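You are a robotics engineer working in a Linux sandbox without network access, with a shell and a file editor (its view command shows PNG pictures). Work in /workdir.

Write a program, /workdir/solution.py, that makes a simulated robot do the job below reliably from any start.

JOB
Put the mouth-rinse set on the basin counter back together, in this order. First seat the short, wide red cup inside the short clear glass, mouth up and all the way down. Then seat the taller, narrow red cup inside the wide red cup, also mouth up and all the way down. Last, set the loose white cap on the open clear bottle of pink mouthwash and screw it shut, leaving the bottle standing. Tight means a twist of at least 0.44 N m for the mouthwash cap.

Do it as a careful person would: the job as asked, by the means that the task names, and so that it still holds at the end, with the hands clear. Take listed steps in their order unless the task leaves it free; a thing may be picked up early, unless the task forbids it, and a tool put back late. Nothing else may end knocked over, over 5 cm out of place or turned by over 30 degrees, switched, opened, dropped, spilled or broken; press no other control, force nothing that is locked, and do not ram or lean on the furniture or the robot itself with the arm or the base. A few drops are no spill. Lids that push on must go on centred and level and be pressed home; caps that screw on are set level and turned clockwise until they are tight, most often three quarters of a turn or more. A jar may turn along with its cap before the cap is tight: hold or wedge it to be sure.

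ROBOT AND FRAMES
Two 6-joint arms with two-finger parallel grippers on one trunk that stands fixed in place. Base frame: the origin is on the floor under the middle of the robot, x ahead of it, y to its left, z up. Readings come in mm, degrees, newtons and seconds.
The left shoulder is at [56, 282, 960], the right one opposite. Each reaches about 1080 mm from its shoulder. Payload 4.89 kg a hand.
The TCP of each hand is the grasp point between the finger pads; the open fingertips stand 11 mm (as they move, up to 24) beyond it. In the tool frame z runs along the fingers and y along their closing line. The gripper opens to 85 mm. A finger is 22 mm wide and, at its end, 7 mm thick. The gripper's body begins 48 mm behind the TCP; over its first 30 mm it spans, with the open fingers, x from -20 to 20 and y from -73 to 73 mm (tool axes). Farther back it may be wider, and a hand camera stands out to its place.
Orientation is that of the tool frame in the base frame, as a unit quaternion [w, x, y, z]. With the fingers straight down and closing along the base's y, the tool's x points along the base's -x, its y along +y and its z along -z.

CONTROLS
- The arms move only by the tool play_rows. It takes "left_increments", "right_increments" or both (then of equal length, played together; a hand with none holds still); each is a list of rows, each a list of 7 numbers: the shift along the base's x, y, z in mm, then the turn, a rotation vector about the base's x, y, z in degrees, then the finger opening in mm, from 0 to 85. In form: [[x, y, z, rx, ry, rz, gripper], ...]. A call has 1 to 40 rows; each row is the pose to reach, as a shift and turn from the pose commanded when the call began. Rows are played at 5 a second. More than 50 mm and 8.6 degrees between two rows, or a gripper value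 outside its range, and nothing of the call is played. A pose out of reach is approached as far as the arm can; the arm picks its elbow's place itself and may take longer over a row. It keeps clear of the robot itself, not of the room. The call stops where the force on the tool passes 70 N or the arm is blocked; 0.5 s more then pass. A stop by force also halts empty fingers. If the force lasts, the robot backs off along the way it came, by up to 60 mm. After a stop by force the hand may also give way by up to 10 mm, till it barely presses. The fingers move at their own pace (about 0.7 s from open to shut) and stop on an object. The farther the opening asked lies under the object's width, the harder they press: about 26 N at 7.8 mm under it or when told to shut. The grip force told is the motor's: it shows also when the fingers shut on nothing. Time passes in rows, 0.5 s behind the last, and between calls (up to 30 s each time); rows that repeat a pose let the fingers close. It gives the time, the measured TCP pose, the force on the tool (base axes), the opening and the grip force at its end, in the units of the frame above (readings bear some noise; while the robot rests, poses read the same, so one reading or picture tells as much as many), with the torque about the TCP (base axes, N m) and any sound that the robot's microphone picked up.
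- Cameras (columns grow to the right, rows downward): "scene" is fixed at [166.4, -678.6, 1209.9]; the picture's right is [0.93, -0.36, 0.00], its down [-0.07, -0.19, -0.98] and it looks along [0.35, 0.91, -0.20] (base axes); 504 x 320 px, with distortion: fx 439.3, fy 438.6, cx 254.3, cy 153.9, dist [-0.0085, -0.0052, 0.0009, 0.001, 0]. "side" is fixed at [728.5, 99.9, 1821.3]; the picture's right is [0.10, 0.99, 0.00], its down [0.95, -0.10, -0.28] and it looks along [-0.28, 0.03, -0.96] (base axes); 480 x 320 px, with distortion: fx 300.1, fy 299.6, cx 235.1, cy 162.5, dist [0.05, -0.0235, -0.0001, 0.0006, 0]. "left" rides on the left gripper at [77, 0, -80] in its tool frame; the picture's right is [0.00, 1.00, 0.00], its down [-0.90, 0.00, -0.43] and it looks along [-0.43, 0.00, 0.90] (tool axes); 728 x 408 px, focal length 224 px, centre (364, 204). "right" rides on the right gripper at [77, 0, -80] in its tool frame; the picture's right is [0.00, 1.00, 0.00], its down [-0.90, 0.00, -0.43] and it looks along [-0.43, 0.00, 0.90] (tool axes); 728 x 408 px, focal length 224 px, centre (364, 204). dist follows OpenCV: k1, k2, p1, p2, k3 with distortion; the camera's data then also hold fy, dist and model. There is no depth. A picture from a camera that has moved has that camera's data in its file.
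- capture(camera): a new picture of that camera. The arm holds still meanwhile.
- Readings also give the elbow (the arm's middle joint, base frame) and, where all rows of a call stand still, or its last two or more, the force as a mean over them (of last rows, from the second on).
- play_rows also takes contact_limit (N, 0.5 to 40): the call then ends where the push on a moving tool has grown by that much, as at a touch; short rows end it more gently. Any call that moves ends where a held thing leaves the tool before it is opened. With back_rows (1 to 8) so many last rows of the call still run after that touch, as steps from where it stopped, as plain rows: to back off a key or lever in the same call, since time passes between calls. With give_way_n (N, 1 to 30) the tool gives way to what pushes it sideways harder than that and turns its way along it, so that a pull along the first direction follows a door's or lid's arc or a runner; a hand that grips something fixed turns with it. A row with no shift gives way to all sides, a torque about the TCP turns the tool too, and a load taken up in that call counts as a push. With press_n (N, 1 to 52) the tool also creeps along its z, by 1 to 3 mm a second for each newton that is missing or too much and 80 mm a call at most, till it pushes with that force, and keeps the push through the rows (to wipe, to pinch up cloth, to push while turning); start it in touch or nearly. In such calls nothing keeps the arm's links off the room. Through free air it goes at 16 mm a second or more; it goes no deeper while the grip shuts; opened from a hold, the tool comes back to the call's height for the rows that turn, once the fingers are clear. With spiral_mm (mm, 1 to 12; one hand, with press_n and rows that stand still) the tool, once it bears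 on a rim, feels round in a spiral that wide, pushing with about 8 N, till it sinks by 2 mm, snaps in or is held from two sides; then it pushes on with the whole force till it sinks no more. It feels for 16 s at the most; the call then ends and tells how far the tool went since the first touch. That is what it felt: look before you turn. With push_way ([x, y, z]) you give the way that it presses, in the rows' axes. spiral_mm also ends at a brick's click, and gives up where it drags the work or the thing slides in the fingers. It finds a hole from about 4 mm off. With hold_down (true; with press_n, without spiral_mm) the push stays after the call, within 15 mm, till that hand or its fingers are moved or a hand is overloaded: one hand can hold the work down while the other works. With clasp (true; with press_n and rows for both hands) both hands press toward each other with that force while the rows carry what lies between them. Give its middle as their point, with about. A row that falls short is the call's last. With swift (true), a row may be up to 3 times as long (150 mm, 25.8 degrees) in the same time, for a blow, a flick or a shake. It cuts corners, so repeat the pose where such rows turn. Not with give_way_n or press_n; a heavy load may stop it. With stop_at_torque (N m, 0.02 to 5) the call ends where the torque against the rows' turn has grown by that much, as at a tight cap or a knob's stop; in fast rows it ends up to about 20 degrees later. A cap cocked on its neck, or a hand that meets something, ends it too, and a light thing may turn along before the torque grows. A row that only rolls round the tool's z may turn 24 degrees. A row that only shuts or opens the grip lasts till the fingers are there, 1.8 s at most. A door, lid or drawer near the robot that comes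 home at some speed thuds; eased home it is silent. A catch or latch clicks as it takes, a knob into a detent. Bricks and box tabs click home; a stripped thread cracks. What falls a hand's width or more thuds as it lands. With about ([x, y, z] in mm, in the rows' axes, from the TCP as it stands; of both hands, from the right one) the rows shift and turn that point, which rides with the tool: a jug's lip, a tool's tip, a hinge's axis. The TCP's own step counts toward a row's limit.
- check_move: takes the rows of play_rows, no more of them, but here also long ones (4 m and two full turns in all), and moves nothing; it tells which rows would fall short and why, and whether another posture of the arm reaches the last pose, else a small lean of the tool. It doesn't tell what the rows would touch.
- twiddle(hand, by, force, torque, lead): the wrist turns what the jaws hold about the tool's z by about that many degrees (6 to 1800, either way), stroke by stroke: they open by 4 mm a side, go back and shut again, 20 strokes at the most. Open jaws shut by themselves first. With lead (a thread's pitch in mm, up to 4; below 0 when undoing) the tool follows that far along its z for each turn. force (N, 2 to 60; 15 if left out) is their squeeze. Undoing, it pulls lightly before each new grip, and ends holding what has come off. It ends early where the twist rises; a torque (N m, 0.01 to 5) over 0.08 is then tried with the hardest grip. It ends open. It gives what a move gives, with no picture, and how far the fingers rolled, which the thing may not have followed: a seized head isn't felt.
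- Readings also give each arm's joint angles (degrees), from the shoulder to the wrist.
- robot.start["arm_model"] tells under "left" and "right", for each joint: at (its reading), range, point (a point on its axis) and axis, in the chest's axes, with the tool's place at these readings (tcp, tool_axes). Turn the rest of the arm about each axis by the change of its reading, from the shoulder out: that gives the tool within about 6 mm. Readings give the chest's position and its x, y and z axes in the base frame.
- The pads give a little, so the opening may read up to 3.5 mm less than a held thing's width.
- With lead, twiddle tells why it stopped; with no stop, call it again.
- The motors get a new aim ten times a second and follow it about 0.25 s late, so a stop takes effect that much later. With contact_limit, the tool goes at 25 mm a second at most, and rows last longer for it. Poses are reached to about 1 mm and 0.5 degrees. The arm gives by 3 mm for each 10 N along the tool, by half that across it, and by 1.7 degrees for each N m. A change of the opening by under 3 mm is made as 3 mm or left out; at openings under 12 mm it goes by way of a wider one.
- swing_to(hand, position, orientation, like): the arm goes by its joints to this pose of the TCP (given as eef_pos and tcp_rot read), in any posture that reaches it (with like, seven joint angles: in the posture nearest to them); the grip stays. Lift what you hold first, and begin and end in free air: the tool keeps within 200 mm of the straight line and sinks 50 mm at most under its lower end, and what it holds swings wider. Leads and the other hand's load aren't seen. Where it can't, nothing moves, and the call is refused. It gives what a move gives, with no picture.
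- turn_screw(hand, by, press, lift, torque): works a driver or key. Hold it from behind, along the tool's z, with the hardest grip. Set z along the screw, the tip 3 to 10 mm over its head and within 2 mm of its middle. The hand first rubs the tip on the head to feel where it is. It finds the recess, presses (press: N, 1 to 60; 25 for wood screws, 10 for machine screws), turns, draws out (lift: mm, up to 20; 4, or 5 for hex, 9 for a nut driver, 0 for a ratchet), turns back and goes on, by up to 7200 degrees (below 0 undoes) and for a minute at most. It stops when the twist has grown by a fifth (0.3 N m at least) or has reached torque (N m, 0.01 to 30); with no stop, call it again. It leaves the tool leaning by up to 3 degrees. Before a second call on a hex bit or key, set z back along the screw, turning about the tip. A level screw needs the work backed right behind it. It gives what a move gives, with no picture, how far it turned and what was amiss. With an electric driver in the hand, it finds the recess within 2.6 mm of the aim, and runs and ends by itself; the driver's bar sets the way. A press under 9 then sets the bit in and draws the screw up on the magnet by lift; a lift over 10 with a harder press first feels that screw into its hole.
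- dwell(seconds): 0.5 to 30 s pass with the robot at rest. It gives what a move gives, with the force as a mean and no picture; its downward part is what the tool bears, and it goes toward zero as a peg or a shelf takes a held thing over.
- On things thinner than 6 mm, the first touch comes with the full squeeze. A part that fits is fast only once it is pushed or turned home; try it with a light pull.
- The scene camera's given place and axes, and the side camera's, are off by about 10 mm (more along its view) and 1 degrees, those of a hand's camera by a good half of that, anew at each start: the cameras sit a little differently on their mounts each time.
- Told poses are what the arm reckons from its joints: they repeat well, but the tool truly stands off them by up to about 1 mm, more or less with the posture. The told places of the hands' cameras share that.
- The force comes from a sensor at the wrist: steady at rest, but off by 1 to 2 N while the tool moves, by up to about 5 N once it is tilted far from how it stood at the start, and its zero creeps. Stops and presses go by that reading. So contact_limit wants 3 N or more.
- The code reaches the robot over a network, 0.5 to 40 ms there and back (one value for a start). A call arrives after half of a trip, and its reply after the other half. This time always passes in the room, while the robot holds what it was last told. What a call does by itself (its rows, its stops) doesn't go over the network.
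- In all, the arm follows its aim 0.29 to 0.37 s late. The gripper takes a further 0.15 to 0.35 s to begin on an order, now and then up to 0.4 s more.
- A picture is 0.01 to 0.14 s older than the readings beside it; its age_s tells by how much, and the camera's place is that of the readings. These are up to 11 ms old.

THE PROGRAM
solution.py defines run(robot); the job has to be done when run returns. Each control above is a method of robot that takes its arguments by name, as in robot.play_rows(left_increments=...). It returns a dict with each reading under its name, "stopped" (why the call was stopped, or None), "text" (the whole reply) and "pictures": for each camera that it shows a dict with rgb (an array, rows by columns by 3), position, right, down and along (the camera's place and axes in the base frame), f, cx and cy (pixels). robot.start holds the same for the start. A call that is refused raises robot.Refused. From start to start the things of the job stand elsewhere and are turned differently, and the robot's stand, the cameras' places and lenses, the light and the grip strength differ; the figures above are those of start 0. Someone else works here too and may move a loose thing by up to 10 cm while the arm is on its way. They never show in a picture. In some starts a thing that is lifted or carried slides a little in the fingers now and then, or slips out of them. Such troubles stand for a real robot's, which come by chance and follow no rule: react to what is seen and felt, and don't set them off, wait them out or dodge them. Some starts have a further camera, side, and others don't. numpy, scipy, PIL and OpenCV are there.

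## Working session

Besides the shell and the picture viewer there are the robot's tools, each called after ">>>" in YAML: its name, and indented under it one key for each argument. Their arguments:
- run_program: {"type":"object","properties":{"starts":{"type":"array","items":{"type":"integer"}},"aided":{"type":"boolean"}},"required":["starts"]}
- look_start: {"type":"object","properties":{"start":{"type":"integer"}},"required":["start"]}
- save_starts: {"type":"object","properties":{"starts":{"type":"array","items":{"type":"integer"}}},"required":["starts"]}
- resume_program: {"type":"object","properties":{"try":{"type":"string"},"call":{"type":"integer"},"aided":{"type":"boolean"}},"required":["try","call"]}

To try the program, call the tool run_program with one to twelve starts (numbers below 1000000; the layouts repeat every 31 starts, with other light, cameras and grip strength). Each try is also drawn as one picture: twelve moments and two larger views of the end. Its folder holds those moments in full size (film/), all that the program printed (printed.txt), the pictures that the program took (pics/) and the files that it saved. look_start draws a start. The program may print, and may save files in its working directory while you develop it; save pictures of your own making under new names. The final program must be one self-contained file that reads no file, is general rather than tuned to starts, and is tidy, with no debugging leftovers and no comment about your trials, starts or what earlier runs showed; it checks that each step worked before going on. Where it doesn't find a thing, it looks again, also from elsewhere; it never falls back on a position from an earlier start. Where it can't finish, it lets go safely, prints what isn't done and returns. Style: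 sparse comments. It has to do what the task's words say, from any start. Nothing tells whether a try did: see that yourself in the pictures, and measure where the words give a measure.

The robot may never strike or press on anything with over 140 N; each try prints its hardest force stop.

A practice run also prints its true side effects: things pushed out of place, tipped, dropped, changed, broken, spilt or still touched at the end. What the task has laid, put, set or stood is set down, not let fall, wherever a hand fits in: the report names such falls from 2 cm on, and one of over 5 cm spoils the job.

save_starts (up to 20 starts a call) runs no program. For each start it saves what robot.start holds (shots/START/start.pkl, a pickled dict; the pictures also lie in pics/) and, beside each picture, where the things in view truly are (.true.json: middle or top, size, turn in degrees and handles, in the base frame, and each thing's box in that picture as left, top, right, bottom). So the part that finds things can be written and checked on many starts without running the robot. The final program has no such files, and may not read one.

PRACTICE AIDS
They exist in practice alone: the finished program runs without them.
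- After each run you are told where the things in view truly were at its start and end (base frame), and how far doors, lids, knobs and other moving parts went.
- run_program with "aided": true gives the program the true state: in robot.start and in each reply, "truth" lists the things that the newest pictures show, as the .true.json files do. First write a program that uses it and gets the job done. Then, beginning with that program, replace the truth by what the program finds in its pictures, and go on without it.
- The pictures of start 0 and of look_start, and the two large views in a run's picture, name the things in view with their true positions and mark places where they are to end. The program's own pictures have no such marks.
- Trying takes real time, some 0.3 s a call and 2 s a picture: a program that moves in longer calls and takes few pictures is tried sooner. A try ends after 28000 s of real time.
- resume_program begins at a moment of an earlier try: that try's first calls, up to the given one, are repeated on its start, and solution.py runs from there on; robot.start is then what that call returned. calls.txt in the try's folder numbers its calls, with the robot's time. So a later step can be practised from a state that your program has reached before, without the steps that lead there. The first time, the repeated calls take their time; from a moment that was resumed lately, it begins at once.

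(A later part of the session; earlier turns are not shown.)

View /workdir/runs/021_start7/film.png

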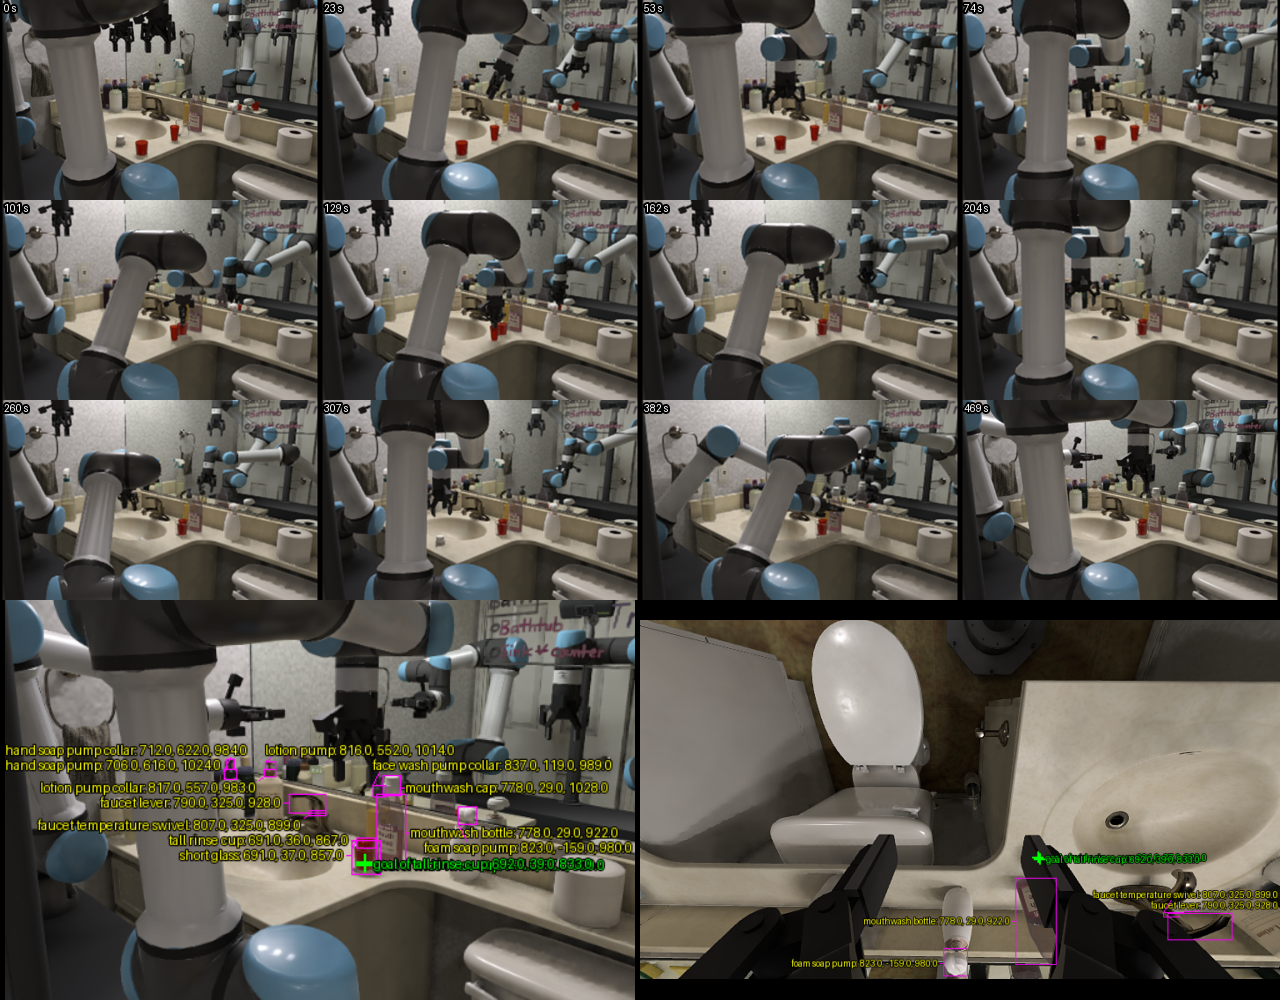

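>>> run_program:
  starts: [8,9,10,11,12,13,15,16,17,18,19,5]
  aided: true

```text
start 8: the program ran to its end; ended at 327 s after 209 calls; force stops 0; side effects: none; picture: runs/022_start8/film.png
truly, at the start (base frame, mm): wide rinse cup middle [397.0, -29.0, 849.0], turned -136.0 degrees; cup glass top [725.0, -57.0, 829.0], turned 101.0 degrees; tall rinse cup middle [524.0, -68.0, 858.0], turned -31.0 degrees; rinse cup top [397.0, -29.0, 828.0], turned -136.0 degrees; mouthwash bottle middle [780.0, -166.0, 922.0], turned -90.0 degrees; foam soap pump middle [823.0, -352.0, 980.0], slid to -0.0 (shut 0.0, open 7.0); mouthwash cap middle [400.0, 50.0, 844.0], turned -90.0 degrees; foam soap pump collar middle [826.0, -349.0, 949.0], turned -90.0 degrees; foam soap dispenser middle [826.0, -349.0, 883.0], turned -90.0 degrees; face wash pump middle [833.0, 19.0, 1021.0], slid to -0.0 (shut 0.0, open 8.0); faucet lever middle [790.0, 225.0, 928.0], turned to -0.0 degrees (shut 0.0, open 28.0); sprayer head middle [418.0, 570.0, 1083.0], turned -128.0 degrees; face wash pump collar middle [837.0, 19.0, 989.0], turned -18.0 degrees
truly, at the end (base frame, mm): wide rinse cup middle [724.0, -57.0, 854.0], turned -105.0 degrees; cup glass top [725.0, -57.0, 829.0], turned 101.0 degrees; tall rinse cup middle [727.0, -58.0, 867.0], turned -4.0 degrees; rinse cup top [724.0, -57.0, 833.0], turned -105.0 degrees; mouthwash bottle middle [779.0, -164.0, 922.0], turned -90.0 degrees; hand soap pump middle [706.0, 516.0, 1024.0], slid to -0.0 (shut 0.0, open 14.0); lotion pump middle [816.0, 452.0, 1014.0], slid to -0.0 (shut 0.0, open 8.0); hand soap pump collar middle [712.0, 522.0, 984.0], turned -30.0 degrees; faucet lever middle [790.0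, 225.0, 928.0], turned to -0.0 degrees (shut 0.0, open 28.0); lotion pump collar middle [817.0, 457.0, 983.0], turned -38.0 degrees; mouthwash cap middle [779.0, -164.0, 1028.0], turned 26.0 degrees; sprayer head middle [418.0, 570.0, 1083.0], turned -128.0 degrees; body wash cap middle [787.0, 545.0, 1013.0], turned -28.0 degrees; toner cap middle [704.0, 597.0, 1013.0], turned -152.0 degrees; faucet temperature swivel middle [807.0, 225.0, 899.0], turned to -0.0 degrees (shut -45.0, open 45.0); bathroom cleaner trigger middle [434.0, 591.0, 1075.0], turned to -0.0 degrees (shut 0.0, open 20.0)
truly, parts that move: foam soap pump slides from 0 (shut) to 7 (open) mm: -0 at the start, -0 to -0 on the way, -0 at the end; face wash pump slides from 0 (shut) to 8 (open) mm: -0 at the start, -0 to -0 on the way, -0 at the end; faucet lever turns from 0 (shut) to 28 (open) degrees: -0 at the start, -0 to -0 on the way, -0 at the end; bathroom cleaner trigger turns from 0 (shut) to 20 (open) degrees: -0 at the start, -0 to -0 on the way, -0 at the end; faucet temperature swivel turns from -45 (shut) to 45 (open) degrees: -0 at the start, -0 to -0 on the way, -0 at the end; drain lift rod slides from 0 (shut) to 22 (open) mm: -0 at the start, -0 to -0 on the way, -0 at the end; hand soap pump slides from 0 (shut) to 14 (open) mm: -0 at the start, -0 to -0 on the way, -0 at the end; lotion pump slides from 0 (shut) to 8 (open) mm: -0 at the start, -0 to -0 on the way, -0 at the end
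Looking again, since the tall cup is not where it was.
The cap is shut with 0.62 N m.

start 9: the program ran to its end; ended at 271 s after 174 calls; force stops 0; side effects: none; picture: runs/022_start9/film.png
truly, at the start (base frame, mm): wide rinse cup middle [415.0, -10.0, 849.0], turned -56.0 degrees; cup glass top [694.0, -13.0, 829.0], turned 36.0 degrees; tall rinse cup middle [550.0, -25.0, 858.0], turned 5.0 degrees; rinse cup top [415.0, -10.0, 828.0], turned -56.0 degrees; mouthwash bottle middle [780.0, -30.0, 922.0], turned -90.0 degrees; foam soap pump middle [823.0, -216.0, 980.0], slid to -0.0 (shut 0.0, open 7.0); foam soap pump collar middle [826.0, -213.0, 949.0], turned -90.0 degrees; short glass middle [694.0, -13.0, 857.0], turned 36.0 degrees; mouthwash cap middle [400.0, 100.0, 844.0], turned -90.0 degrees; face wash pump middle [833.0, 70.0, 1021.0], slid to -0.0 (shut 0.0, open 8.0); face wash pump collar middle [837.0, 69.0, 989.0], turned -18.0 degrees; foam soap dispenser middle [826.0, -213.0, 883.0], turned -90.0 degrees
truly, at the end (base frame, mm): wide rinse cup middle [694.0, -14.0, 854.0], turned -10.0 degrees; cup glass top [694.0, -13.0, 829.0], turned 36.0 degrees; tall rinse cup middle [694.0, -14.0, 867.0], turned 46.0 degrees; rinse cup top [694.0, -14.0, 833.0], turned -10.0 degrees; mouthwash bottle middle [781.0, -29.0, 922.0], turned -90.0 degrees; faucet lever middle [790.0, 275.0, 928.0], turned to -0.0 degrees (shut 0.0, open 28.0); hand soap pump middle [706.0, 566.0, 1024.0], slid to -0.0 (shut 0.0, open 14.0); lotion pump middle [816.0, 502.0, 1014.0], slid to -0.0 (shut 0.0, open 8.0); faucet temperature swivel middle [807.0, 275.0, 899.0], turned to -0.0 degrees (shut -45.0, open 45.0); face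 wash pump middle [833.0, 70.0, 1021.0], slid to -0.0 (shut 0.0, open 8.0); hand soap pump collar middle [712.0, 572.0, 984.0], turned -30.0 degrees; lotion pump collar middle [817.0, 507.0, 983.0], turned -38.0 degrees; mouthwash cap middle [781.0, -29.0, 1028.0], turned 35.0 degrees; face wash pump collar middle [837.0, 69.0, 989.0], turned -18.0 degrees; sprayer head middle [417.0, 621.0, 1083.0], turned -128.0 degrees; body wash cap middle [787.0, 595.0, 1013.0], turned -28.0 degrees
truly, parts that move: foam soap pump slides from 0 (shut) to 7 (open) mm: -0 at the start, -0 to -0 on the way, -0 at the end; face wash pump slides from 0 (shut) to 8 (open) mm: -0 at the start, -0 to -0 on the way, -0 at the end; bathroom cleaner trigger turns from 0 (shut) to 20 (open) degrees: -0 at the start, -0 to -0 on the way, -0 at the end; faucet lever turns from 0 (shut) to 28 (open) degrees: -0 at the start, -0 to -0 on the way, -0 at the end; faucet temperature swivel turns from -45 (shut) to 45 (open) degrees: -0 at the start, -0 to -0 on the way, -0 at the end; red reset button slides from 0 (shut) to 3 (open) mm: -0 at the start, -0 to -0 on the way, -0 at the end; drain lift rod slides from 0 (shut) to 22 (open) mm: -0 at the start, -0 to -0 on the way, -0 at the end; hand soap pump slides from 0 (shut) to 14 (open) mm: -0 at the start, -0 to -0 on the way, -0 at the end
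The cap is shut with 0.65 N m.

start 10: the program ran to its end; ended at 272 s after 174 calls; force stops 0; side effects: none; picture: runs/022_start10/film.png
truly, at the start (base frame, mm): wide rinse cup middle [366.0, 15.0, 849.0], turned 19.0 degrees; cup glass top [640.0, -12.0, 829.0], turned 104.0 degrees; tall rinse cup middle [556.0, -7.0, 858.0], turned -27.0 degrees; rinse cup top [366.0, 15.0, 828.0], turned 19.0 degrees; mouthwash bottle middle [728.0, -20.0, 922.0], turned -90.0 degrees; face wash pump middle [833.0, 119.0, 1021.0], slid to -0.0 (shut 0.0, open 8.0); mouthwash cap middle [400.0, 150.0, 844.0], turned -90.0 degrees; face wash pump collar middle [837.0, 119.0, 989.0], turned -18.0 degrees; faucet lever middle [790.0, 325.0, 928.0], turned to -0.0 degrees (shut 0.0, open 28.0); short glass middle [640.0, -12.0, 857.0], turned 104.0 degrees; faucet temperature swivel middle [807.0, 325.0, 899.0], turned to -0.0 degrees (shut -45.0, open 45.0); foam soap pump middle [771.0, -206.0, 980.0], slid to -0.0 (shut 0.0, open 7.0); face wash bottle middle [837.0, 119.0, 905.0], turned -18.0 degrees
truly, at the end (base frame, mm): wide rinse cup middle [639.0, -13.0, 854.0], turned 63.0 degrees; cup glass top [640.0, -12.0, 829.0], turned 104.0 degrees; tall rinse cup middle [640.0, -12.0, 867.0], turned 15.0 degrees; rinse cup top [639.0, -13.0, 833.0], turned 63.0 degrees; mouthwash bottle middle [729.0, -21.0, 922.0], turned -90.0 degrees; faucet lever middle [790.0, 325.0, 928.0], turned to -0.0 degrees (shut 0.0, open 28.0); mouthwash cap middle [729.0, -21.0, 1028.0], turned 38.0 degrees; face wash pump middle [833.0, 119.0, 1021.0], slid to -0.0 (shut 0.0, open 8.0); face wash pump collar middle [837.0, 119.0, 989.0], turned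 -18.0 degrees; faucet temperature swivel middle [807.0, 325.0, 899.0], turned to -0.0 degrees (shut -45.0, open 45.0); short glass middle [640.0, -12.0, 857.0], turned 104.0 degrees; foam soap pump middle [771.0, -206.0, 980.0], slid to -0.0 (shut 0.0, open 7.0); lotion pump middle [816.0, 552.0, 1014.0], slid to -0.0 (shut 0.0, open 8.0); hand soap pump middle [706.0, 616.0, 1024.0], slid to -0.0 (shut 0.0, open 14.0); foam soap pump collar middle [774.0, -203.0, 949.0], turned -90.0 degrees; lotion pump collar middle [817.0, 557.0, 983.0], turned -38.0 degrees
truly, parts that move: face wash pump slides from 0 (shut) to 8 (open) mm: -0 at the start, -0 to -0 on the way, -0 at the end; faucet lever turns from 0 (shut) to 28 (open) degrees: -0 at the start, -0 to -0 on the way, -0 at the end; faucet temperature swivel turns from -45 (shut) to 45 (open) degrees: -0 at the start, -0 to -0 on the way, -0 at the end; foam soap pump slides from 0 (shut) to 7 (open) mm: -0 at the start, -0 to -0 on the way, -0 at the end; bathroom cleaner trigger turns from 0 (shut) to 20 (open) degrees: -0 at the start, -0 to -0 on the way, -0 at the end; drain lift rod slides from 0 (shut) to 22 (open) mm: -0 at the start, -0 to -0 on the way, -0 at the end; lotion pump slides from 0 (shut) to 8 (open) mm: -0 at the start, -0 to -0 on the way, -0 at the end; hand soap pump slides from 0 (shut) to 14 (open) mm: -0 at the start, -0 to -0 on the way, -0 at the end
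The cap is shut with 0.63 N m.

start 11: the program ran to its end; ended at 290 s after 177 calls; force stops 0; side effects: none; picture: runs/022_start11/film.png
truly, at the start (base frame, mm): wide rinse cup middle [306.0, 26.0, 849.0], turned 9.0 degrees; cup glass top [647.0, -65.0, 829.0], turned -31.0 degrees; tall rinse cup middle [496.0, -38.0, 858.0], turned 151.0 degrees; rinse cup top [306.0, 26.0, 828.0], turned 9.0 degrees; mouthwash bottle middle [730.0, -110.0, 922.0], turned -90.0 degrees; face wash pump middle [783.0, 69.0, 1021.0], slid to -0.0 (shut 0.0, open 8.0); foam soap pump middle [773.0, -296.0, 980.0], slid to -0.0 (shut 0.0, open 7.0); faucet lever middle [740.0, 275.0, 928.0], turned to -0.0 degrees (shut 0.0, open 28.0); face wash pump collar middle [787.0, 69.0, 989.0], turned -18.0 degrees; foam soap pump collar middle [776.0, -293.0, 949.0], turned -90.0 degrees; faucet temperature swivel middle [757.0, 275.0, 899.0], turned to -0.0 degrees (shut -45.0, open 45.0); mouthwash cap middle [350.0, 100.0, 844.0], turned -90.0 degrees; short glass middle [647.0, -65.0, 857.0], turned -31.0 degrees; face wash bottle middle [787.0, 69.0, 905.0], turned -18.0 degrees; drain lift rod middle [798.0, 275.0, 863.0], slid to -0.0 (shut 0.0, open 22.0); foam soap dispenser middle [776.0, -293.0, 883.0], turned -90.0 degrees
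truly, at the end (base frame, mm): wide rinse cup middle [646.0, -64.0, 854.0], turned 25.0 degrees; cup glass top [647.0, -65.0, 829.0], turned -31.0 degrees; tall rinse cup middle [645.0, -64.0, 867.0], turned -179.0 degrees; rinse cup top [646.0, -64.0, 833.0], turned 25.0 degrees; mouthwash bottle middle [730.0, -109.0, 922.0], turned -91.0 degrees; faucet lever middle [740.0, 275.0, 928.0], turned to -0.0 degrees (shut 0.0, open 28.0); mouthwash cap middle [730.0, -109.0, 1028.0], turned 33.0 degrees; lotion pump middle [766.0, 502.0, 1014.0], slid to -0.0 (shut 0.0, open 8.0); hand soap pump middle [656.0, 566.0, 1024.0], slid to -0.0 (shut 0.0, open 14.0); face wash pump middle [783.0, 69.0, 1021.0], slid to -0.0 (shut 0.0, open 8.0); faucet temperature swivel middle [757.0, 275.0, 899.0], turned to -0.0 degrees (shut -45.0, open 45.0); lotion pump collar middle [767.0, 507.0, 983.0], turned -38.0 degrees; short glass middle [647.0, -65.0, 857.0], turned -31.0 degrees; hand soap pump collar middle [662.0, 572.0, 984.0], turned -30.0 degrees; face wash pump collar middle [787.0, 69.0, 989.0], turned -18.0 degrees; body wash cap middle [737.0, 595.0, 1013.0], turned -28.0 degrees
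truly, parts that move: face wash pump slides from 0 (shut) to 8 (open) mm: -0 at the start, -0 to -0 on the way, -0 at the end; foam soap pump slides from 0 (shut) to 7 (open) mm: -0 at the start, -0 to -0 on the way, -0 at the end; faucet lever turns from 0 (shut) to 28 (open) degrees: -0 at the start, -0 to -0 on the way, -0 at the end; faucet temperature swivel turns from -45 (shut) to 45 (open) degrees: -0 at the start, -0 to -0 on the way, -0 at the end; drain lift rod slides from 0 (shut) to 22 (open) mm: -0 at the start, -0 to -0 on the way, -0 at the end; bathroom cleaner trigger turns from 0 (shut) to 20 (open) degrees: -0 at the start, -0 to -0 on the way, -0 at the end; lotion pump slides from 0 (shut) to 8 (open) mm: -0 at the start, -0 to -0 on the way, -0 at the end; hand soap pump slides from 0 (shut) to 14 (open) mm: -0 at the start, -0 to -0 on the way, -0 at the end
The cap is shut with 0.62 N m.

start 12: the program ran to its end; ended at 318 s after 195 calls; force stops 0; side effects: none; picture: runs/022_start12/film.png
truly, at the start (base frame, mm): wide rinse cup middle [419.0, 31.0, 849.0], turned 107.0 degrees; cup glass top [625.0, 12.0, 829.0], turned -43.0 degrees; tall rinse cup middle [420.0, -61.0, 858.0], turned 81.0 degrees; rinse cup top [419.0, 31.0, 828.0], turned 107.0 degrees; mouthwash bottle middle [730.0, -26.0, 922.0], turned -90.0 degrees; faucet lever middle [740.0, 275.0, 928.0], turned to -0.0 degrees (shut 0.0, open 28.0); sprayer head middle [368.0, 620.0, 1083.0], turned -128.0 degrees; hand soap pump middle [656.0, 566.0, 1024.0], slid to -0.0 (shut 0.0, open 14.0); face wash pump middle [783.0, 69.0, 1021.0], slid to -0.0 (shut 0.0, open 8.0); foam soap pump middle [773.0, -212.0, 980.0], slid to -0.0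 (shut 0.0, open 7.0); lotion pump middle [766.0, 502.0, 1014.0], slid to -0.0 (shut 0.0, open 8.0); face wash pump collar middle [787.0, 69.0, 989.0], turned -18.0 degrees; bathroom cleaner trigger middle [384.0, 641.0, 1075.0], turned to -0.0 degrees (shut 0.0, open 20.0); faucet temperature swivel middle [757.0, 275.0, 899.0], turned to -0.0 degrees (shut -45.0, open 45.0); hand soap pump collar middle [662.0, 572.0, 984.0], turned -30.0 degrees; foam soap pump collar middle [776.0, -209.0, 949.0], turned -90.0 degrees
truly, at the end (base frame, mm): wide rinse cup middle [624.0, 13.0, 854.0], turned 96.0 degrees; cup glass top [625.0, 12.0, 829.0], turned -43.0 degrees; tall rinse cup middle [626.0, 11.0, 867.0], turned 81.0 degrees; rinse cup top [624.0, 13.0, 833.0], turned 96.0 degrees; mouthwash bottle middle [732.0, -27.0, 922.0], turned -89.0 degrees; faucet lever middle [740.0, 275.0, 928.0], turned to -0.0 degrees (shut 0.0, open 28.0); lotion pump middle [766.0, 502.0, 1014.0], slid to -0.0 (shut 0.0, open 8.0); hand soap pump middle [656.0, 566.0, 1024.0], slid to -0.0 (shut 0.0, open 14.0); mouthwash cap middle [732.0, -27.0, 1028.0], turned 37.0 degrees; face wash pump middle [783.0, 69.0, 1021.0], slid to -0.0 (shut 0.0, open 8.0); faucet temperature swivel middle [757.0, 275.0, 899.0], turned to -0.0 degrees (shut -45.0, open 45.0); lotion pump collar middle [767.0, 507.0, 983.0], turned -38.0 degrees; hand soap pump collar middle [662.0, 572.0, 984.0], turned -30.0 degrees; face wash pump collar middle [787.0, 69.0, 989.0], turned -18.0 degrees; short glass middle [625.0, 12.0, 857.0], turned -43.0 degrees; foam soap pump middle [773.0, -212.0, 980.0], slid to -0.0 (shut 0.0, open 7.0)
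truly, parts that move: faucet lever turns from 0 (shut) to 28 (open) degrees: -0 at the start, -0 to -0 on the way, -0 at the end; hand soap pump slides from 0 (shut) to 14 (open) mm: -0 at the start, -0 to -0 on the way, -0 at the end; face wash pump slides from 0 (shut) to 8 (open) mm: -0 at the start, -0 to -0 on the way, -0 at the end; foam soap pump slides from 0 (shut) to 7 (open) mm: -0 at the start, -0 to -0 on the way, -0 at the end; lotion pump slides from 0 (shut) to 8 (open) mm: -0 at the start, -0 to -0 on the way, -0 at the end; bathroom cleaner trigger turns from 0 (shut) to 20 (open) degrees: -0 at the start, -0 to -0 on the way, -0 at the end; faucet temperature swivel turns from -45 (shut) to 45 (open) degrees: -0 at the start, -0 to -0 on the way, -0 at the end; drain lift rod slides from 0 (shut) to 22 (open) mm: -0 at the start, -0 to -0 on the way, -0 at the end
Looking again, since the wide cup is not where it was.
The cap is shut with 0.62 N m.

start 13: the program ran to its end; ended at 270 s after 161 calls; force stops 0; side effects: none; picture: runs/022_start13/film.png
truly, at the start (base frame, mm): wide rinse cup middle [497.0, 22.0, 849.0], turned -119.0 degrees; cup glass top [592.0, 13.0, 829.0], turned -166.0 degrees; tall rinse cup middle [629.0, -71.0, 858.0], turned 156.0 degrees; rinse cup top [497.0, 22.0, 828.0], turned -119.0 degrees; mouthwash bottle middle [780.0, -28.0, 922.0], turned -90.0 degrees; foam soap pump middle [823.0, -214.0, 980.0], slid to -0.0 (shut 0.0, open 7.0); sprayer head middle [418.0, 620.0, 1083.0], turned -128.0 degrees; foam soap pump collar middle [826.0, -211.0, 949.0], turned -90.0 degrees; hand soap pump middle [706.0, 566.0, 1024.0], slid to -0.0 (shut 0.0, open 14.0); faucet lever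 middle [790.0, 275.0, 928.0], turned to -0.0 degrees (shut 0.0, open 28.0); short glass middle [592.0, 13.0, 857.0], turned -166.0 degrees; bathroom cleaner trigger middle [434.0, 641.0, 1075.0], turned to -0.0 degrees (shut 0.0, open 20.0); hand soap pump collar middle [712.0, 572.0, 984.0], turned -30.0 degrees; lotion pump middle [816.0, 502.0, 1014.0], slid to -0.0 (shut 0.0, open 8.0); face wash pump middle [833.0, 69.0, 1021.0], slid to -0.0 (shut 0.0, open 8.0); faucet temperature swivel middle [807.0, 275.0, 899.0], turned to -0.0 degrees (shut -45.0, open 45.0)
truly, at the end (base frame, mm): wide rinse cup middle [591.0, 13.0, 854.0], turned -119.0 degrees; cup glass top [592.0, 13.0, 829.0], turned -166.0 degrees; tall rinse cup middle [591.0, 12.0, 867.0], turned 156.0 degrees; rinse cup top [591.0, 13.0, 833.0], turned -119.0 degrees; mouthwash bottle middle [783.0, -27.0, 922.0], turned -90.0 degrees; faucet lever middle [790.0, 275.0, 928.0], turned to -0.0 degrees (shut 0.0, open 28.0); hand soap pump middle [706.0, 566.0, 1024.0], slid to -0.0 (shut 0.0, open 14.0); short glass middle [592.0, 13.0, 857.0], turned -166.0 degrees; faucet temperature swivel middle [807.0, 275.0, 899.0], turned to -0.0 degrees (shut -45.0, open 45.0); face wash pump middle [833.0, 69.0, 1021.0], slid to -0.0 (shut 0.0, open 8.0); hand soap pump collar middle [712.0, 572.0, 984.0], turned -30.0 degrees; mouthwash cap middle [783.0, -27.0, 1028.0], turned 37.0 degrees; face wash pump collar middle [837.0, 69.0, 989.0], turned -18.0 degrees; sprayer head middle [418.0, 620.0, 1083.0], turned -128.0 degrees; body wash cap middle [787.0, 595.0, 1013.0], turned -28.0 degrees; toner cap middle [704.0, 647.0, 1013.0], turned -152.0 degrees
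truly, parts that move: foam soap pump slides from 0 (shut) to 7 (open) mm: -0 at the start, -0 to -0 on the way, -0 at the end; hand soap pump slides from 0 (shut) to 14 (open) mm: -0 at the start, -0 to -0 on the way, -0 at the end; faucet lever turns from 0 (shut) to 28 (open) degrees: -0 at the start, -0 to -0 on the way, -0 at the end; bathroom cleaner trigger turns from 0 (shut) to 20 (open) degrees: -0 at the start, -0 to -0 on the way, -0 at the end; lotion pump slides from 0 (shut) to 8 (open) mm: -0 at the start, -0 to -0 on the way, -0 at the end; face wash pump slides from 0 (shut) to 8 (open) mm: -0 at the start, -0 to -0 on the way, -0 at the end; faucet temperature swivel turns from -45 (shut) to 45 (open) degrees: -0 at the start, -0 to -0 on the way, -0 at the end; red reset button slides from 0 (shut) to 3 (open) mm: -0 at the start, -0 to -0 on the way, -0 at the end
The cap is shut with 0.62 N m.

start 15: the program ran to its end; ended at 283 s after 166 calls; force stops 0; side effects: none; picture: runs/022_start15/film.png
truly, at the start (base frame, mm): wide rinse cup middle [406.0, -28.0, 849.0], turned 49.0 degrees; cup glass top [675.0, -48.0, 829.0], turned 51.0 degrees; tall rinse cup middle [539.0, -18.0, 858.0], turned -72.0 degrees; rinse cup top [406.0, -28.0, 828.0], turned 49.0 degrees; mouthwash bottle middle [780.0, -109.0, 922.0], turned -90.0 degrees; face wash pump middle [833.0, 70.0, 1021.0], slid to -0.0 (shut 0.0, open 8.0); mouthwash cap middle [400.0, 100.0, 844.0], turned -90.0 degrees; face wash pump collar middle [837.0, 69.0, 989.0], turned -18.0 degrees; faucet lever middle [790.0, 275.0, 928.0], turned to -0.0 degrees (shut 0.0, open 28.0); foam soap pump middle [823.0, -295.0, 980.0], slid to -0.0 (shut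 0.0, open 7.0); foam soap pump collar middle [826.0, -292.0, 949.0], turned -90.0 degrees; faucet temperature swivel middle [807.0, 275.0, 899.0], turned to -0.0 degrees (shut -45.0, open 45.0); short glass middle [675.0, -48.0, 857.0], turned 51.0 degrees; face wash bottle middle [837.0, 69.0, 905.0], turned -18.0 degrees; foam soap dispenser middle [826.0, -292.0, 883.0], turned -90.0 degrees
truly, at the end (base frame, mm): wide rinse cup middle [675.0, -48.0, 854.0], turned 48.0 degrees; cup glass top [675.0, -48.0, 829.0], turned 51.0 degrees; tall rinse cup middle [674.0, -47.0, 867.0], turned -72.0 degrees; rinse cup top [675.0, -48.0, 833.0], turned 48.0 degrees; mouthwash bottle middle [783.0, -112.0, 922.0], turned -91.0 degrees; faucet lever middle [790.0, 275.0, 928.0], turned to -0.0 degrees (shut 0.0, open 28.0); hand soap pump middle [706.0, 566.0, 1024.0], slid to -0.0 (shut 0.0, open 14.0); lotion pump middle [816.0, 502.0, 1014.0], slid to -0.0 (shut 0.0, open 8.0); mouthwash cap middle [783.0, -112.0, 1028.0], turned 29.0 degrees; faucet temperature swivel middle [807.0, 275.0, 899.0], turned to -0.0 degrees (shut -45.0, open 45.0); face wash pump middle [833.0, 70.0, 1021.0], slid to -0.0 (shut 0.0, open 8.0); hand soap pump collar middle [712.0, 572.0, 984.0], turned -30.0 degrees; lotion pump collar middle [817.0, 507.0, 983.0], turned -38.0 degrees; short glass middle [675.0, -48.0, 857.0], turned 51.0 degrees; face wash pump collar middle [837.0, 69.0, 989.0], turned -18.0 degrees; sprayer head middle [417.0, 621.0, 1083.0], turned -128.0 degrees
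truly, parts that move: face wash pump slides from 0 (shut) to 8 (open) mm: -0 at the start, -0 to -0 on the way, -0 at the end; faucet lever turns from 0 (shut) to 28 (open) degrees: -0 at the start, -0 to -0 on the way, -0 at the end; foam soap pump slides from 0 (shut) to 7 (open) mm: -0 at the start, -0 to -0 on the way, -0 at the end; faucet temperature swivel turns from -45 (shut) to 45 (open) degrees: -0 at the start, -0 to -0 on the way, -0 at the end; bathroom cleaner trigger turns from 0 (shut) to 20 (open) degrees: -0 at the start, -0 to -0 on the way, -0 at the end; drain lift rod slides from 0 (shut) to 22 (open) mm: -0 at the start, -0 to -0 on the way, -0 at the end; hand soap pump slides from 0 (shut) to 14 (open) mm: -0 at the start, -0 to -0 on the way, -0 at the end; lotion pump slides from 0 (shut) to 8 (open) mm: -0 at the start, -0 to -0 on the way, -0 at the end
The cap is shut with 0.60 N m.

start 16: the program ran to its end; ended at 262 s after 160 calls; force stops 0; side effects: none; picture: runs/022_start16/film.png
truly, at the start (base frame, mm): wide rinse cup middle [313.0, -69.0, 849.0], turned 176.0 degrees; cup glass top [565.0, -43.0, 829.0], turned -171.0 degrees; tall rinse cup middle [454.0, -26.0, 858.0], turned -40.0 degrees; rinse cup top [313.0, -69.0, 828.0], turned 176.0 degrees; mouthwash bottle middle [730.0, -97.0, 922.0], turned -90.0 degrees; mouthwash cap middle [350.0, 100.0, 844.0], turned -90.0 degrees; foam soap pump middle [773.0, -283.0, 980.0], slid to -0.0 (shut 0.0, open 7.0); short glass middle [565.0, -43.0, 857.0], turned -171.0 degrees
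truly, at the end (base frame, mm): wide rinse cup middle [566.0, -44.0, 854.0], turned 176.0 degrees; cup glass top [565.0, -43.0, 829.0], turned -171.0 degrees; tall rinse cup middle [565.0, -43.0, 867.0], turned -37.0 degrees; rinse cup top [566.0, -44.0, 833.0], turned 176.0 degrees; mouthwash bottle middle [732.0, -97.0, 922.0], turned -90.0 degrees; faucet lever middle [740.0, 275.0, 928.0], turned to -0.0 degrees (shut 0.0, open 28.0); mouthwash cap middle [732.0, -97.0, 1028.0], turned 33.0 degrees; short glass middle [565.0, -43.0, 857.0], turned -171.0 degrees; lotion pump middle [766.0, 502.0, 1014.0], slid to -0.0 (shut 0.0, open 8.0); hand soap pump middle [656.0, 566.0, 1024.0], slid to -0.0 (shut 0.0, open 14.0); face wash pump middle [783.0, 69.0, 1021.0], slid to -0.0 (shut 0.0, open 8.0); faucet temperature swivel middle [757.0, 275.0, 899.0], turned to -0.0 degrees (shut -45.0, open 45.0); lotion pump collar middle [767.0, 507.0, 983.0], turned -38.0 degrees; hand soap pump collar middle [662.0, 572.0, 984.0], turned -30.0 degrees; face wash pump collar middle [787.0, 69.0, 989.0], turned -18.0 degrees; body wash cap middle [737.0, 595.0, 1013.0], turned -28.0 degrees
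truly, parts that move: foam soap pump slides from 0 (shut) to 7 (open) mm: -0 at the start, -0 to -0 on the way, -0 at the end; bathroom cleaner trigger turns from 0 (shut) to 20 (open) degrees: -0 at the start, -0 to -0 on the way, -0 at the end; face wash pump slides from 0 (shut) to 8 (open) mm: -0 at the start, -0 to -0 on the way, -0 at the end; faucet lever turns from 0 (shut) to 28 (open) degrees: -0 at the start, -0 to -0 on the way, -0 at the end; faucet temperature swivel turns from -45 (shut) to 45 (open) degrees: -0 at the start, -0 to -0 on the way, -0 at the end; paper holder arm turns from 0 (shut) to 90 (open) degrees: 0 at the start, 0 to 0 on the way, 0 at the end; drain lift rod slides from 0 (shut) to 22 (open) mm: -0 at the start, -0 to -0 on the way, -0 at the end; lotion pump slides from 0 (shut) to 8 (open) mm: -0 at the start, -0 to -0 on the way, -0 at the end
The cap is shut with 0.63 N m.

start 17: the program ran to its end; ended at 318 s after 200 calls; force stops 0; side effects: none; picture: runs/022_start17/film.png
truly, at the start (base frame, mm): wide rinse cup middle [365.0, -1.0, 849.0], turned -6.0 degrees; cup glass top [631.0, 21.0, 829.0], turned 50.0 degrees; tall rinse cup middle [488.0, 48.0, 858.0], turned -96.0 degrees; rinse cup top [365.0, -1.0, 828.0], turned -6.0 degrees; mouthwash bottle middle [722.0, -20.0, 922.0], turned -90.0 degrees; mouthwash cap middle [400.0, 150.0, 844.0], turned -90.0 degrees; face wash pump middle [833.0, 120.0, 1021.0], slid to -0.0 (shut 0.0, open 8.0); foam soap pump middle [765.0, -206.0, 980.0], slid to -0.0 (shut 0.0, open 7.0); faucet lever middle [790.0, 325.0, 928.0], turned to -0.0 degrees (shut 0.0, open 28.0); face wash pump collar middle [837.0, 119.0, 989.0], turned -18.0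 degrees; foam soap pump collar middle [768.0, -203.0, 949.0], turned -90.0 degrees; faucet temperature swivel middle [807.0, 325.0, 899.0], turned to -0.0 degrees (shut -45.0, open 45.0); sprayer head middle [417.0, 671.0, 1083.0], turned -128.0 degrees; short glass middle [631.0, 21.0, 857.0], turned 50.0 degrees
truly, at the end (base frame, mm): wide rinse cup middle [629.0, 21.0, 854.0], turned 8.0 degrees; cup glass top [631.0, 21.0, 829.0], turned 50.0 degrees; tall rinse cup middle [629.0, 21.0, 867.0], turned -82.0 degrees; rinse cup top [629.0, 21.0, 833.0], turned 8.0 degrees; mouthwash bottle middle [721.0, -18.0, 922.0], turned -89.0 degrees; mouthwash cap middle [721.0, -18.0, 1028.0], turned 38.0 degrees; faucet lever middle [790.0, 325.0, 928.0], turned to -0.0 degrees (shut 0.0, open 28.0); face wash pump middle [833.0, 120.0, 1021.0], slid to -0.0 (shut 0.0, open 8.0); face wash pump collar middle [837.0, 119.0, 989.0], turned -18.0 degrees; foam soap pump middle [765.0, -206.0, 980.0], slid to -0.0 (shut 0.0, open 7.0); faucet temperature swivel middle [807.0, 325.0, 899.0], turned to -0.0 degrees (shut -45.0, open 45.0); short glass middle [631.0, 21.0, 857.0], turned 50.0 degrees; foam soap pump collar middle [768.0, -203.0, 949.0], turned -90.0 degrees; lotion pump middle [816.0, 552.0, 1014.0], slid to -0.0 (shut 0.0, open 8.0); hand soap pump middle [706.0, 616.0, 1024.0], slid to -0.0 (shut 0.0, open 14.0); lotion pump collar middle [817.0, 557.0, 983.0], turned -38.0 degrees
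truly, parts that move: face wash pump slides from 0 (shut) to 8 (open) mm: -0 at the start, -0 to -0 on the way, -0 at the end; foam soap pump slides from 0 (shut) to 7 (open) mm: -0 at the start, -0 to -0 on the way, -0 at the end; faucet lever turns from 0 (shut) to 28 (open) degrees: -0 at the start, -0 to -0 on the way, -0 at the end; faucet temperature swivel turns from -45 (shut) to 45 (open) degrees: -0 at the start, -0 to -0 on the way, -0 at the end; bathroom cleaner trigger turns from 0 (shut) to 20 (open) degrees: -0 at the start, -0 to -0 on the way, -0 at the end; paper holder arm turns from 0 (shut) to 90 (open) degrees: 0 at the start, 0 to 0 on the way, 0 at the end; drain lift rod slides from 0 (shut) to 22 (open) mm: -0 at the start, -0 to -0 on the way, -0 at the end; lotion pump slides from 0 (shut) to 8 (open) mm: -0 at the start, -0 to -0 on the way, -0 at the end
Looking again, since the tall cup is not where it was.
The cap is shut with 0.65 N m.

start 18: the program ran to its end; ended at 273 s after 167 calls; force stops 0; side effects: none; picture: runs/022_start18/film.png
truly, at the start (base frame, mm): wide rinse cup middle [370.0, 2.0, 849.0], turned -99.0 degrees; cup glass top [628.0, -25.0, 829.0], turned 7.0 degrees; tall rinse cup middle [510.0, 10.0, 858.0], turned 76.0 degrees; rinse cup top [370.0, 2.0, 828.0], turned -99.0 degrees; mouthwash bottle middle [736.0, -70.0, 922.0], turned -90.0 degrees; foam soap pump middle [779.0, -256.0, 980.0], slid to -0.0 (shut 0.0, open 7.0); mouthwash cap middle [400.0, 100.0, 844.0], turned -90.0 degrees; short glass middle [628.0, -25.0, 857.0], turned 7.0 degrees; foam soap pump collar middle [782.0, -253.0, 949.0], turned -90.0 degrees
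truly, at the end (base frame, mm): wide rinse cup middle [628.0, -25.0, 854.0], turned -100.0 degrees; cup glass top [628.0, -25.0, 829.0], turned 7.0 degrees; tall rinse cup middle [629.0, -24.0, 867.0], turned 76.0 degrees; rinse cup top [628.0, -25.0, 833.0], turned -100.0 degrees; mouthwash bottle middle [734.0, -67.0, 922.0], turned -89.0 degrees; mouthwash cap middle [734.0, -67.0, 1028.0], turned 36.0 degrees; faucet lever middle [790.0, 275.0, 928.0], turned to -0.0 degrees (shut 0.0, open 28.0); hand soap pump middle [706.0, 566.0, 1024.0], slid to -0.0 (shut 0.0, open 14.0); lotion pump middle [816.0, 502.0, 1014.0], slid to -0.0 (shut 0.0, open 8.0); short glass middle [628.0, -25.0, 857.0], turned 7.0 degrees; faucet temperature swivel middle [807.0, 275.0, 899.0], turned to -0.0 degrees (shut -45.0, open 45.0); face wash pump middle [833.0, 70.0, 1021.0], slid to -0.0 (shut 0.0, open 8.0); hand soap pump collar middle [712.0, 572.0, 984.0], turned -30.0 degrees; lotion pump collar middle [817.0, 507.0, 983.0], turned -38.0 degrees; face wash pump collar middle [837.0, 69.0, 989.0], turned -18.0 degrees; foam soap pump middle [779.0, -256.0, 980.0], slid to -0.0 (shut 0.0, open 7.0)
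truly, parts that move: foam soap pump slides from 0 (shut) to 7 (open) mm: -0 at the start, -0 to -0 on the way, -0 at the end; bathroom cleaner trigger turns from 0 (shut) to 20 (open) degrees: -0 at the start, -0 to -0 on the way, -0 at the end; red reset button slides from 0 (shut) to 3 (open) mm: -0 at the start, -0 to -0 on the way, -0 at the end; face wash pump slides from 0 (shut) to 8 (open) mm: -0 at the start, -0 to -0 on the way, -0 at the end; faucet lever turns from 0 (shut) to 28 (open) degrees: -0 at the start, -0 to -0 on the way, -0 at the end; faucet temperature swivel turns from -45 (shut) to 45 (open) degrees: -0 at the start, -0 to -0 on the way, -0 at the end; drain lift rod slides from 0 (shut) to 22 (open) mm: -0 at the start, -0 to -0 on the way, -0 at the end; hand soap pump slides from 0 (shut) to 14 (open) mm: -0 at the start, -0 to -0 on the way, -0 at the end
The cap is shut with 0.62 N m.

start 19: the program ran to its end; ended at 276 s after 163 calls; force stops 0; side effects: none; picture: runs/022_start19/film.png
truly, at the start (base frame, mm): wide rinse cup middle [445.0, -45.0, 849.0], turned 88.0 degrees; cup glass top [535.0, 27.0, 829.0], turned 15.0 degrees; tall rinse cup middle [753.0, -55.0, 858.0], turned 12.0 degrees; rinse cup top [445.0, -45.0, 828.0], turned 88.0 degrees; mouthwash bottle middle [830.0, -119.0, 922.0], turned -90.0 degrees; mouthwash cap middle [450.0, 100.0, 844.0], turned -90.0 degrees; short glass middle [535.0, 27.0, 857.0], turned 15.0 degrees
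truly, at the end (base frame, mm): wide rinse cup middle [535.0, 26.0, 854.0], turned 87.0 degrees; cup glass top [535.0, 27.0, 829.0], turned 15.0 degrees; tall rinse cup middle [535.0, 27.0, 867.0], turned 13.0 degrees; rinse cup top [535.0, 26.0, 833.0], turned 87.0 degrees; mouthwash bottle middle [830.0, -115.0, 922.0], turned -90.0 degrees; short glass middle [535.0, 27.0, 857.0], turned 15.0 degrees; hand soap pump middle [756.0, 566.0, 1024.0], slid to -0.0 (shut 0.0, open 14.0); faucet lever middle [840.0, 275.0, 928.0], turned to -0.0 degrees (shut 0.0, open 28.0); sprayer head middle [468.0, 620.0, 1083.0], turned -128.0 degrees; lotion pump middle [866.0, 502.0, 1014.0], slid to -0.0 (shut 0.0, open 8.0); hand soap pump collar middle [762.0, 572.0, 984.0], turned -30.0 degrees; faucet temperature swivel middle [857.0, 275.0, 899.0], turned to -0.0 degrees (shut -45.0, open 45.0); lotion pump collar middle [867.0, 507.0, 983.0], turned -38.0 degrees; face wash pump middle [883.0, 69.0, 1021.0], slid to -0.0 (shut 0.0, open 8.0); mouthwash cap middle [830.0, -115.0, 1028.0], turned 29.0 degrees; face wash pump collar middle [887.0, 69.0, 989.0], turned -18.0 degrees
truly, parts that move: face wash pump slides from 0 (shut) to 8 (open) mm: -0 at the start, -0 to -0 on the way, -0 at the end; faucet lever turns from 0 (shut) to 28 (open) degrees: -0 at the start, -0 to -0 on the way, -0 at the end; faucet temperature swivel turns from -45 (shut) to 45 (open) degrees: -0 at the start, -0 to -0 on the way, -0 at the end; foam soap pump slides from 0 (shut) to 7 (open) mm: -0 at the start, -0 to -0 on the way, -0 at the end; paper holder arm turns from 0 (shut) to 90 (open) degrees: 0 at the start, 0 to 0 on the way, 0 at the end; drain lift rod slides from 0 (shut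) to 22 (open) mm: -0 at the start, -0 to -0 on the way, -0 at the end; hand soap pump slides from 0 (shut) to 14 (open) mm: -0 at the start, -0 to -0 on the way, -0 at the end; lotion pump slides from 0 (shut) to 8 (open) mm: -0 at the start, -0 to -0 on the way, -0 at the end
The cap is shut with 0.64 N m.

start 5: the program ran to its end; ended at 265 s after 161 calls; force stops 0; side effects: none; picture: runs/022_start5/film.png
truly, at the start (base frame, mm): wide rinse cup middle [420.0, -46.0, 849.0], turned -82.0 degrees; cup glass top [614.0, -86.0, 829.0], turned 45.0 degrees; tall rinse cup middle [492.0, -111.0, 858.0], turned -162.0 degrees; rinse cup top [420.0, -46.0, 828.0], turned -82.0 degrees; mouthwash bottle middle [726.0, -120.0, 922.0], turned -90.0 degrees; mouthwash cap middle [400.0, 50.0, 844.0], turned -90.0 degrees; foam soap pump middle [769.0, -306.0, 980.0], slid to -0.0 (shut 0.0, open 7.0); foam soap pump collar middle [772.0, -303.0, 949.0], turned -90.0 degrees; short glass middle [614.0, -86.0, 857.0], turned 45.0 degrees; face wash pump middle [833.0, 19.0, 1021.0], slid to -0.0 (shut 0.0, open 8.0); faucet lever middle [790.0, 225.0, 928.0], turned to -0.0 degrees (shut 0.0, open 28.0); face wash pump collar middle [837.0, 19.0, 989.0], turned -18.0 degrees; foam soap dispenser middle [772.0, -303.0, 883.0], turned -90.0 degrees
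truly, at the end (base frame, mm): wide rinse cup middle [613.0, -86.0, 854.0], turned -82.0 degrees; cup glass top [614.0, -86.0, 829.0], turned 45.0 degrees; tall rinse cup middle [614.0, -86.0, 867.0], turned -162.0 degrees; rinse cup top [613.0, -86.0, 833.0], turned -82.0 degrees; mouthwash bottle middle [731.0, -120.0, 922.0], turned -90.0 degrees; hand soap pump middle [706.0, 516.0, 1024.0], slid to -0.0 (shut 0.0, open 14.0); mouthwash cap middle [731.0, -120.0, 1028.0], turned 33.0 degrees; hand soap pump collar middle [712.0, 522.0, 984.0], turned -30.0 degrees; short glass middle [614.0, -86.0, 857.0], turned 45.0 degrees; faucet lever middle [790.0, 225.0, 928.0], turned to -0.0 degrees (shut 0.0, open 28.0); lotion pump collar middle [817.0, 457.0, 983.0], turned -38.0 degrees; sprayer head middle [418.0, 570.0, 1083.0], turned -128.0 degrees; body wash cap middle [787.0, 545.0, 1013.0], turned -28.0 degrees; toner cap middle [704.0, 597.0, 1013.0], turned -152.0 degrees; faucet temperature swivel middle [807.0, 225.0, 899.0], turned to -0.0 degrees (shut -45.0, open 45.0); bathroom cleaner trigger middle [434.0, 591.0, 1075.0], turned to -0.0 degrees (shut 0.0, open 20.0)
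truly, parts that move: foam soap pump slides from 0 (shut) to 7 (open) mm: -0 at the start, -0 to -0 on the way, -0 at the end; face wash pump slides from 0 (shut) to 8 (open) mm: -0 at the start, -0 to -0 on the way, -0 at the end; faucet lever turns from 0 (shut) to 28 (open) degrees: -0 at the start, -0 to -0 on the way, -0 at the end; bathroom cleaner trigger turns from 0 (shut) to 20 (open) degrees: -0 at the start, -0 to -0 on the way, -0 at the end; faucet temperature swivel turns from -45 (shut) to 45 (open) degrees: -0 at the start, -0 to -0 on the way, -0 at the end; drain lift rod slides from 0 (shut) to 22 (open) mm: -0 at the start, -0 to -0 on the way, -0 at the end; hand soap pump slides from 0 (shut) to 14 (open) mm: -0 at the start, -0 to -0 on the way, -0 at the end; lotion pump slides from 0 (shut) to 8 (open) mm: -0 at the start, -0 to -0 on the way, -0 at the end
The cap is shut with 0.62 N m.
```

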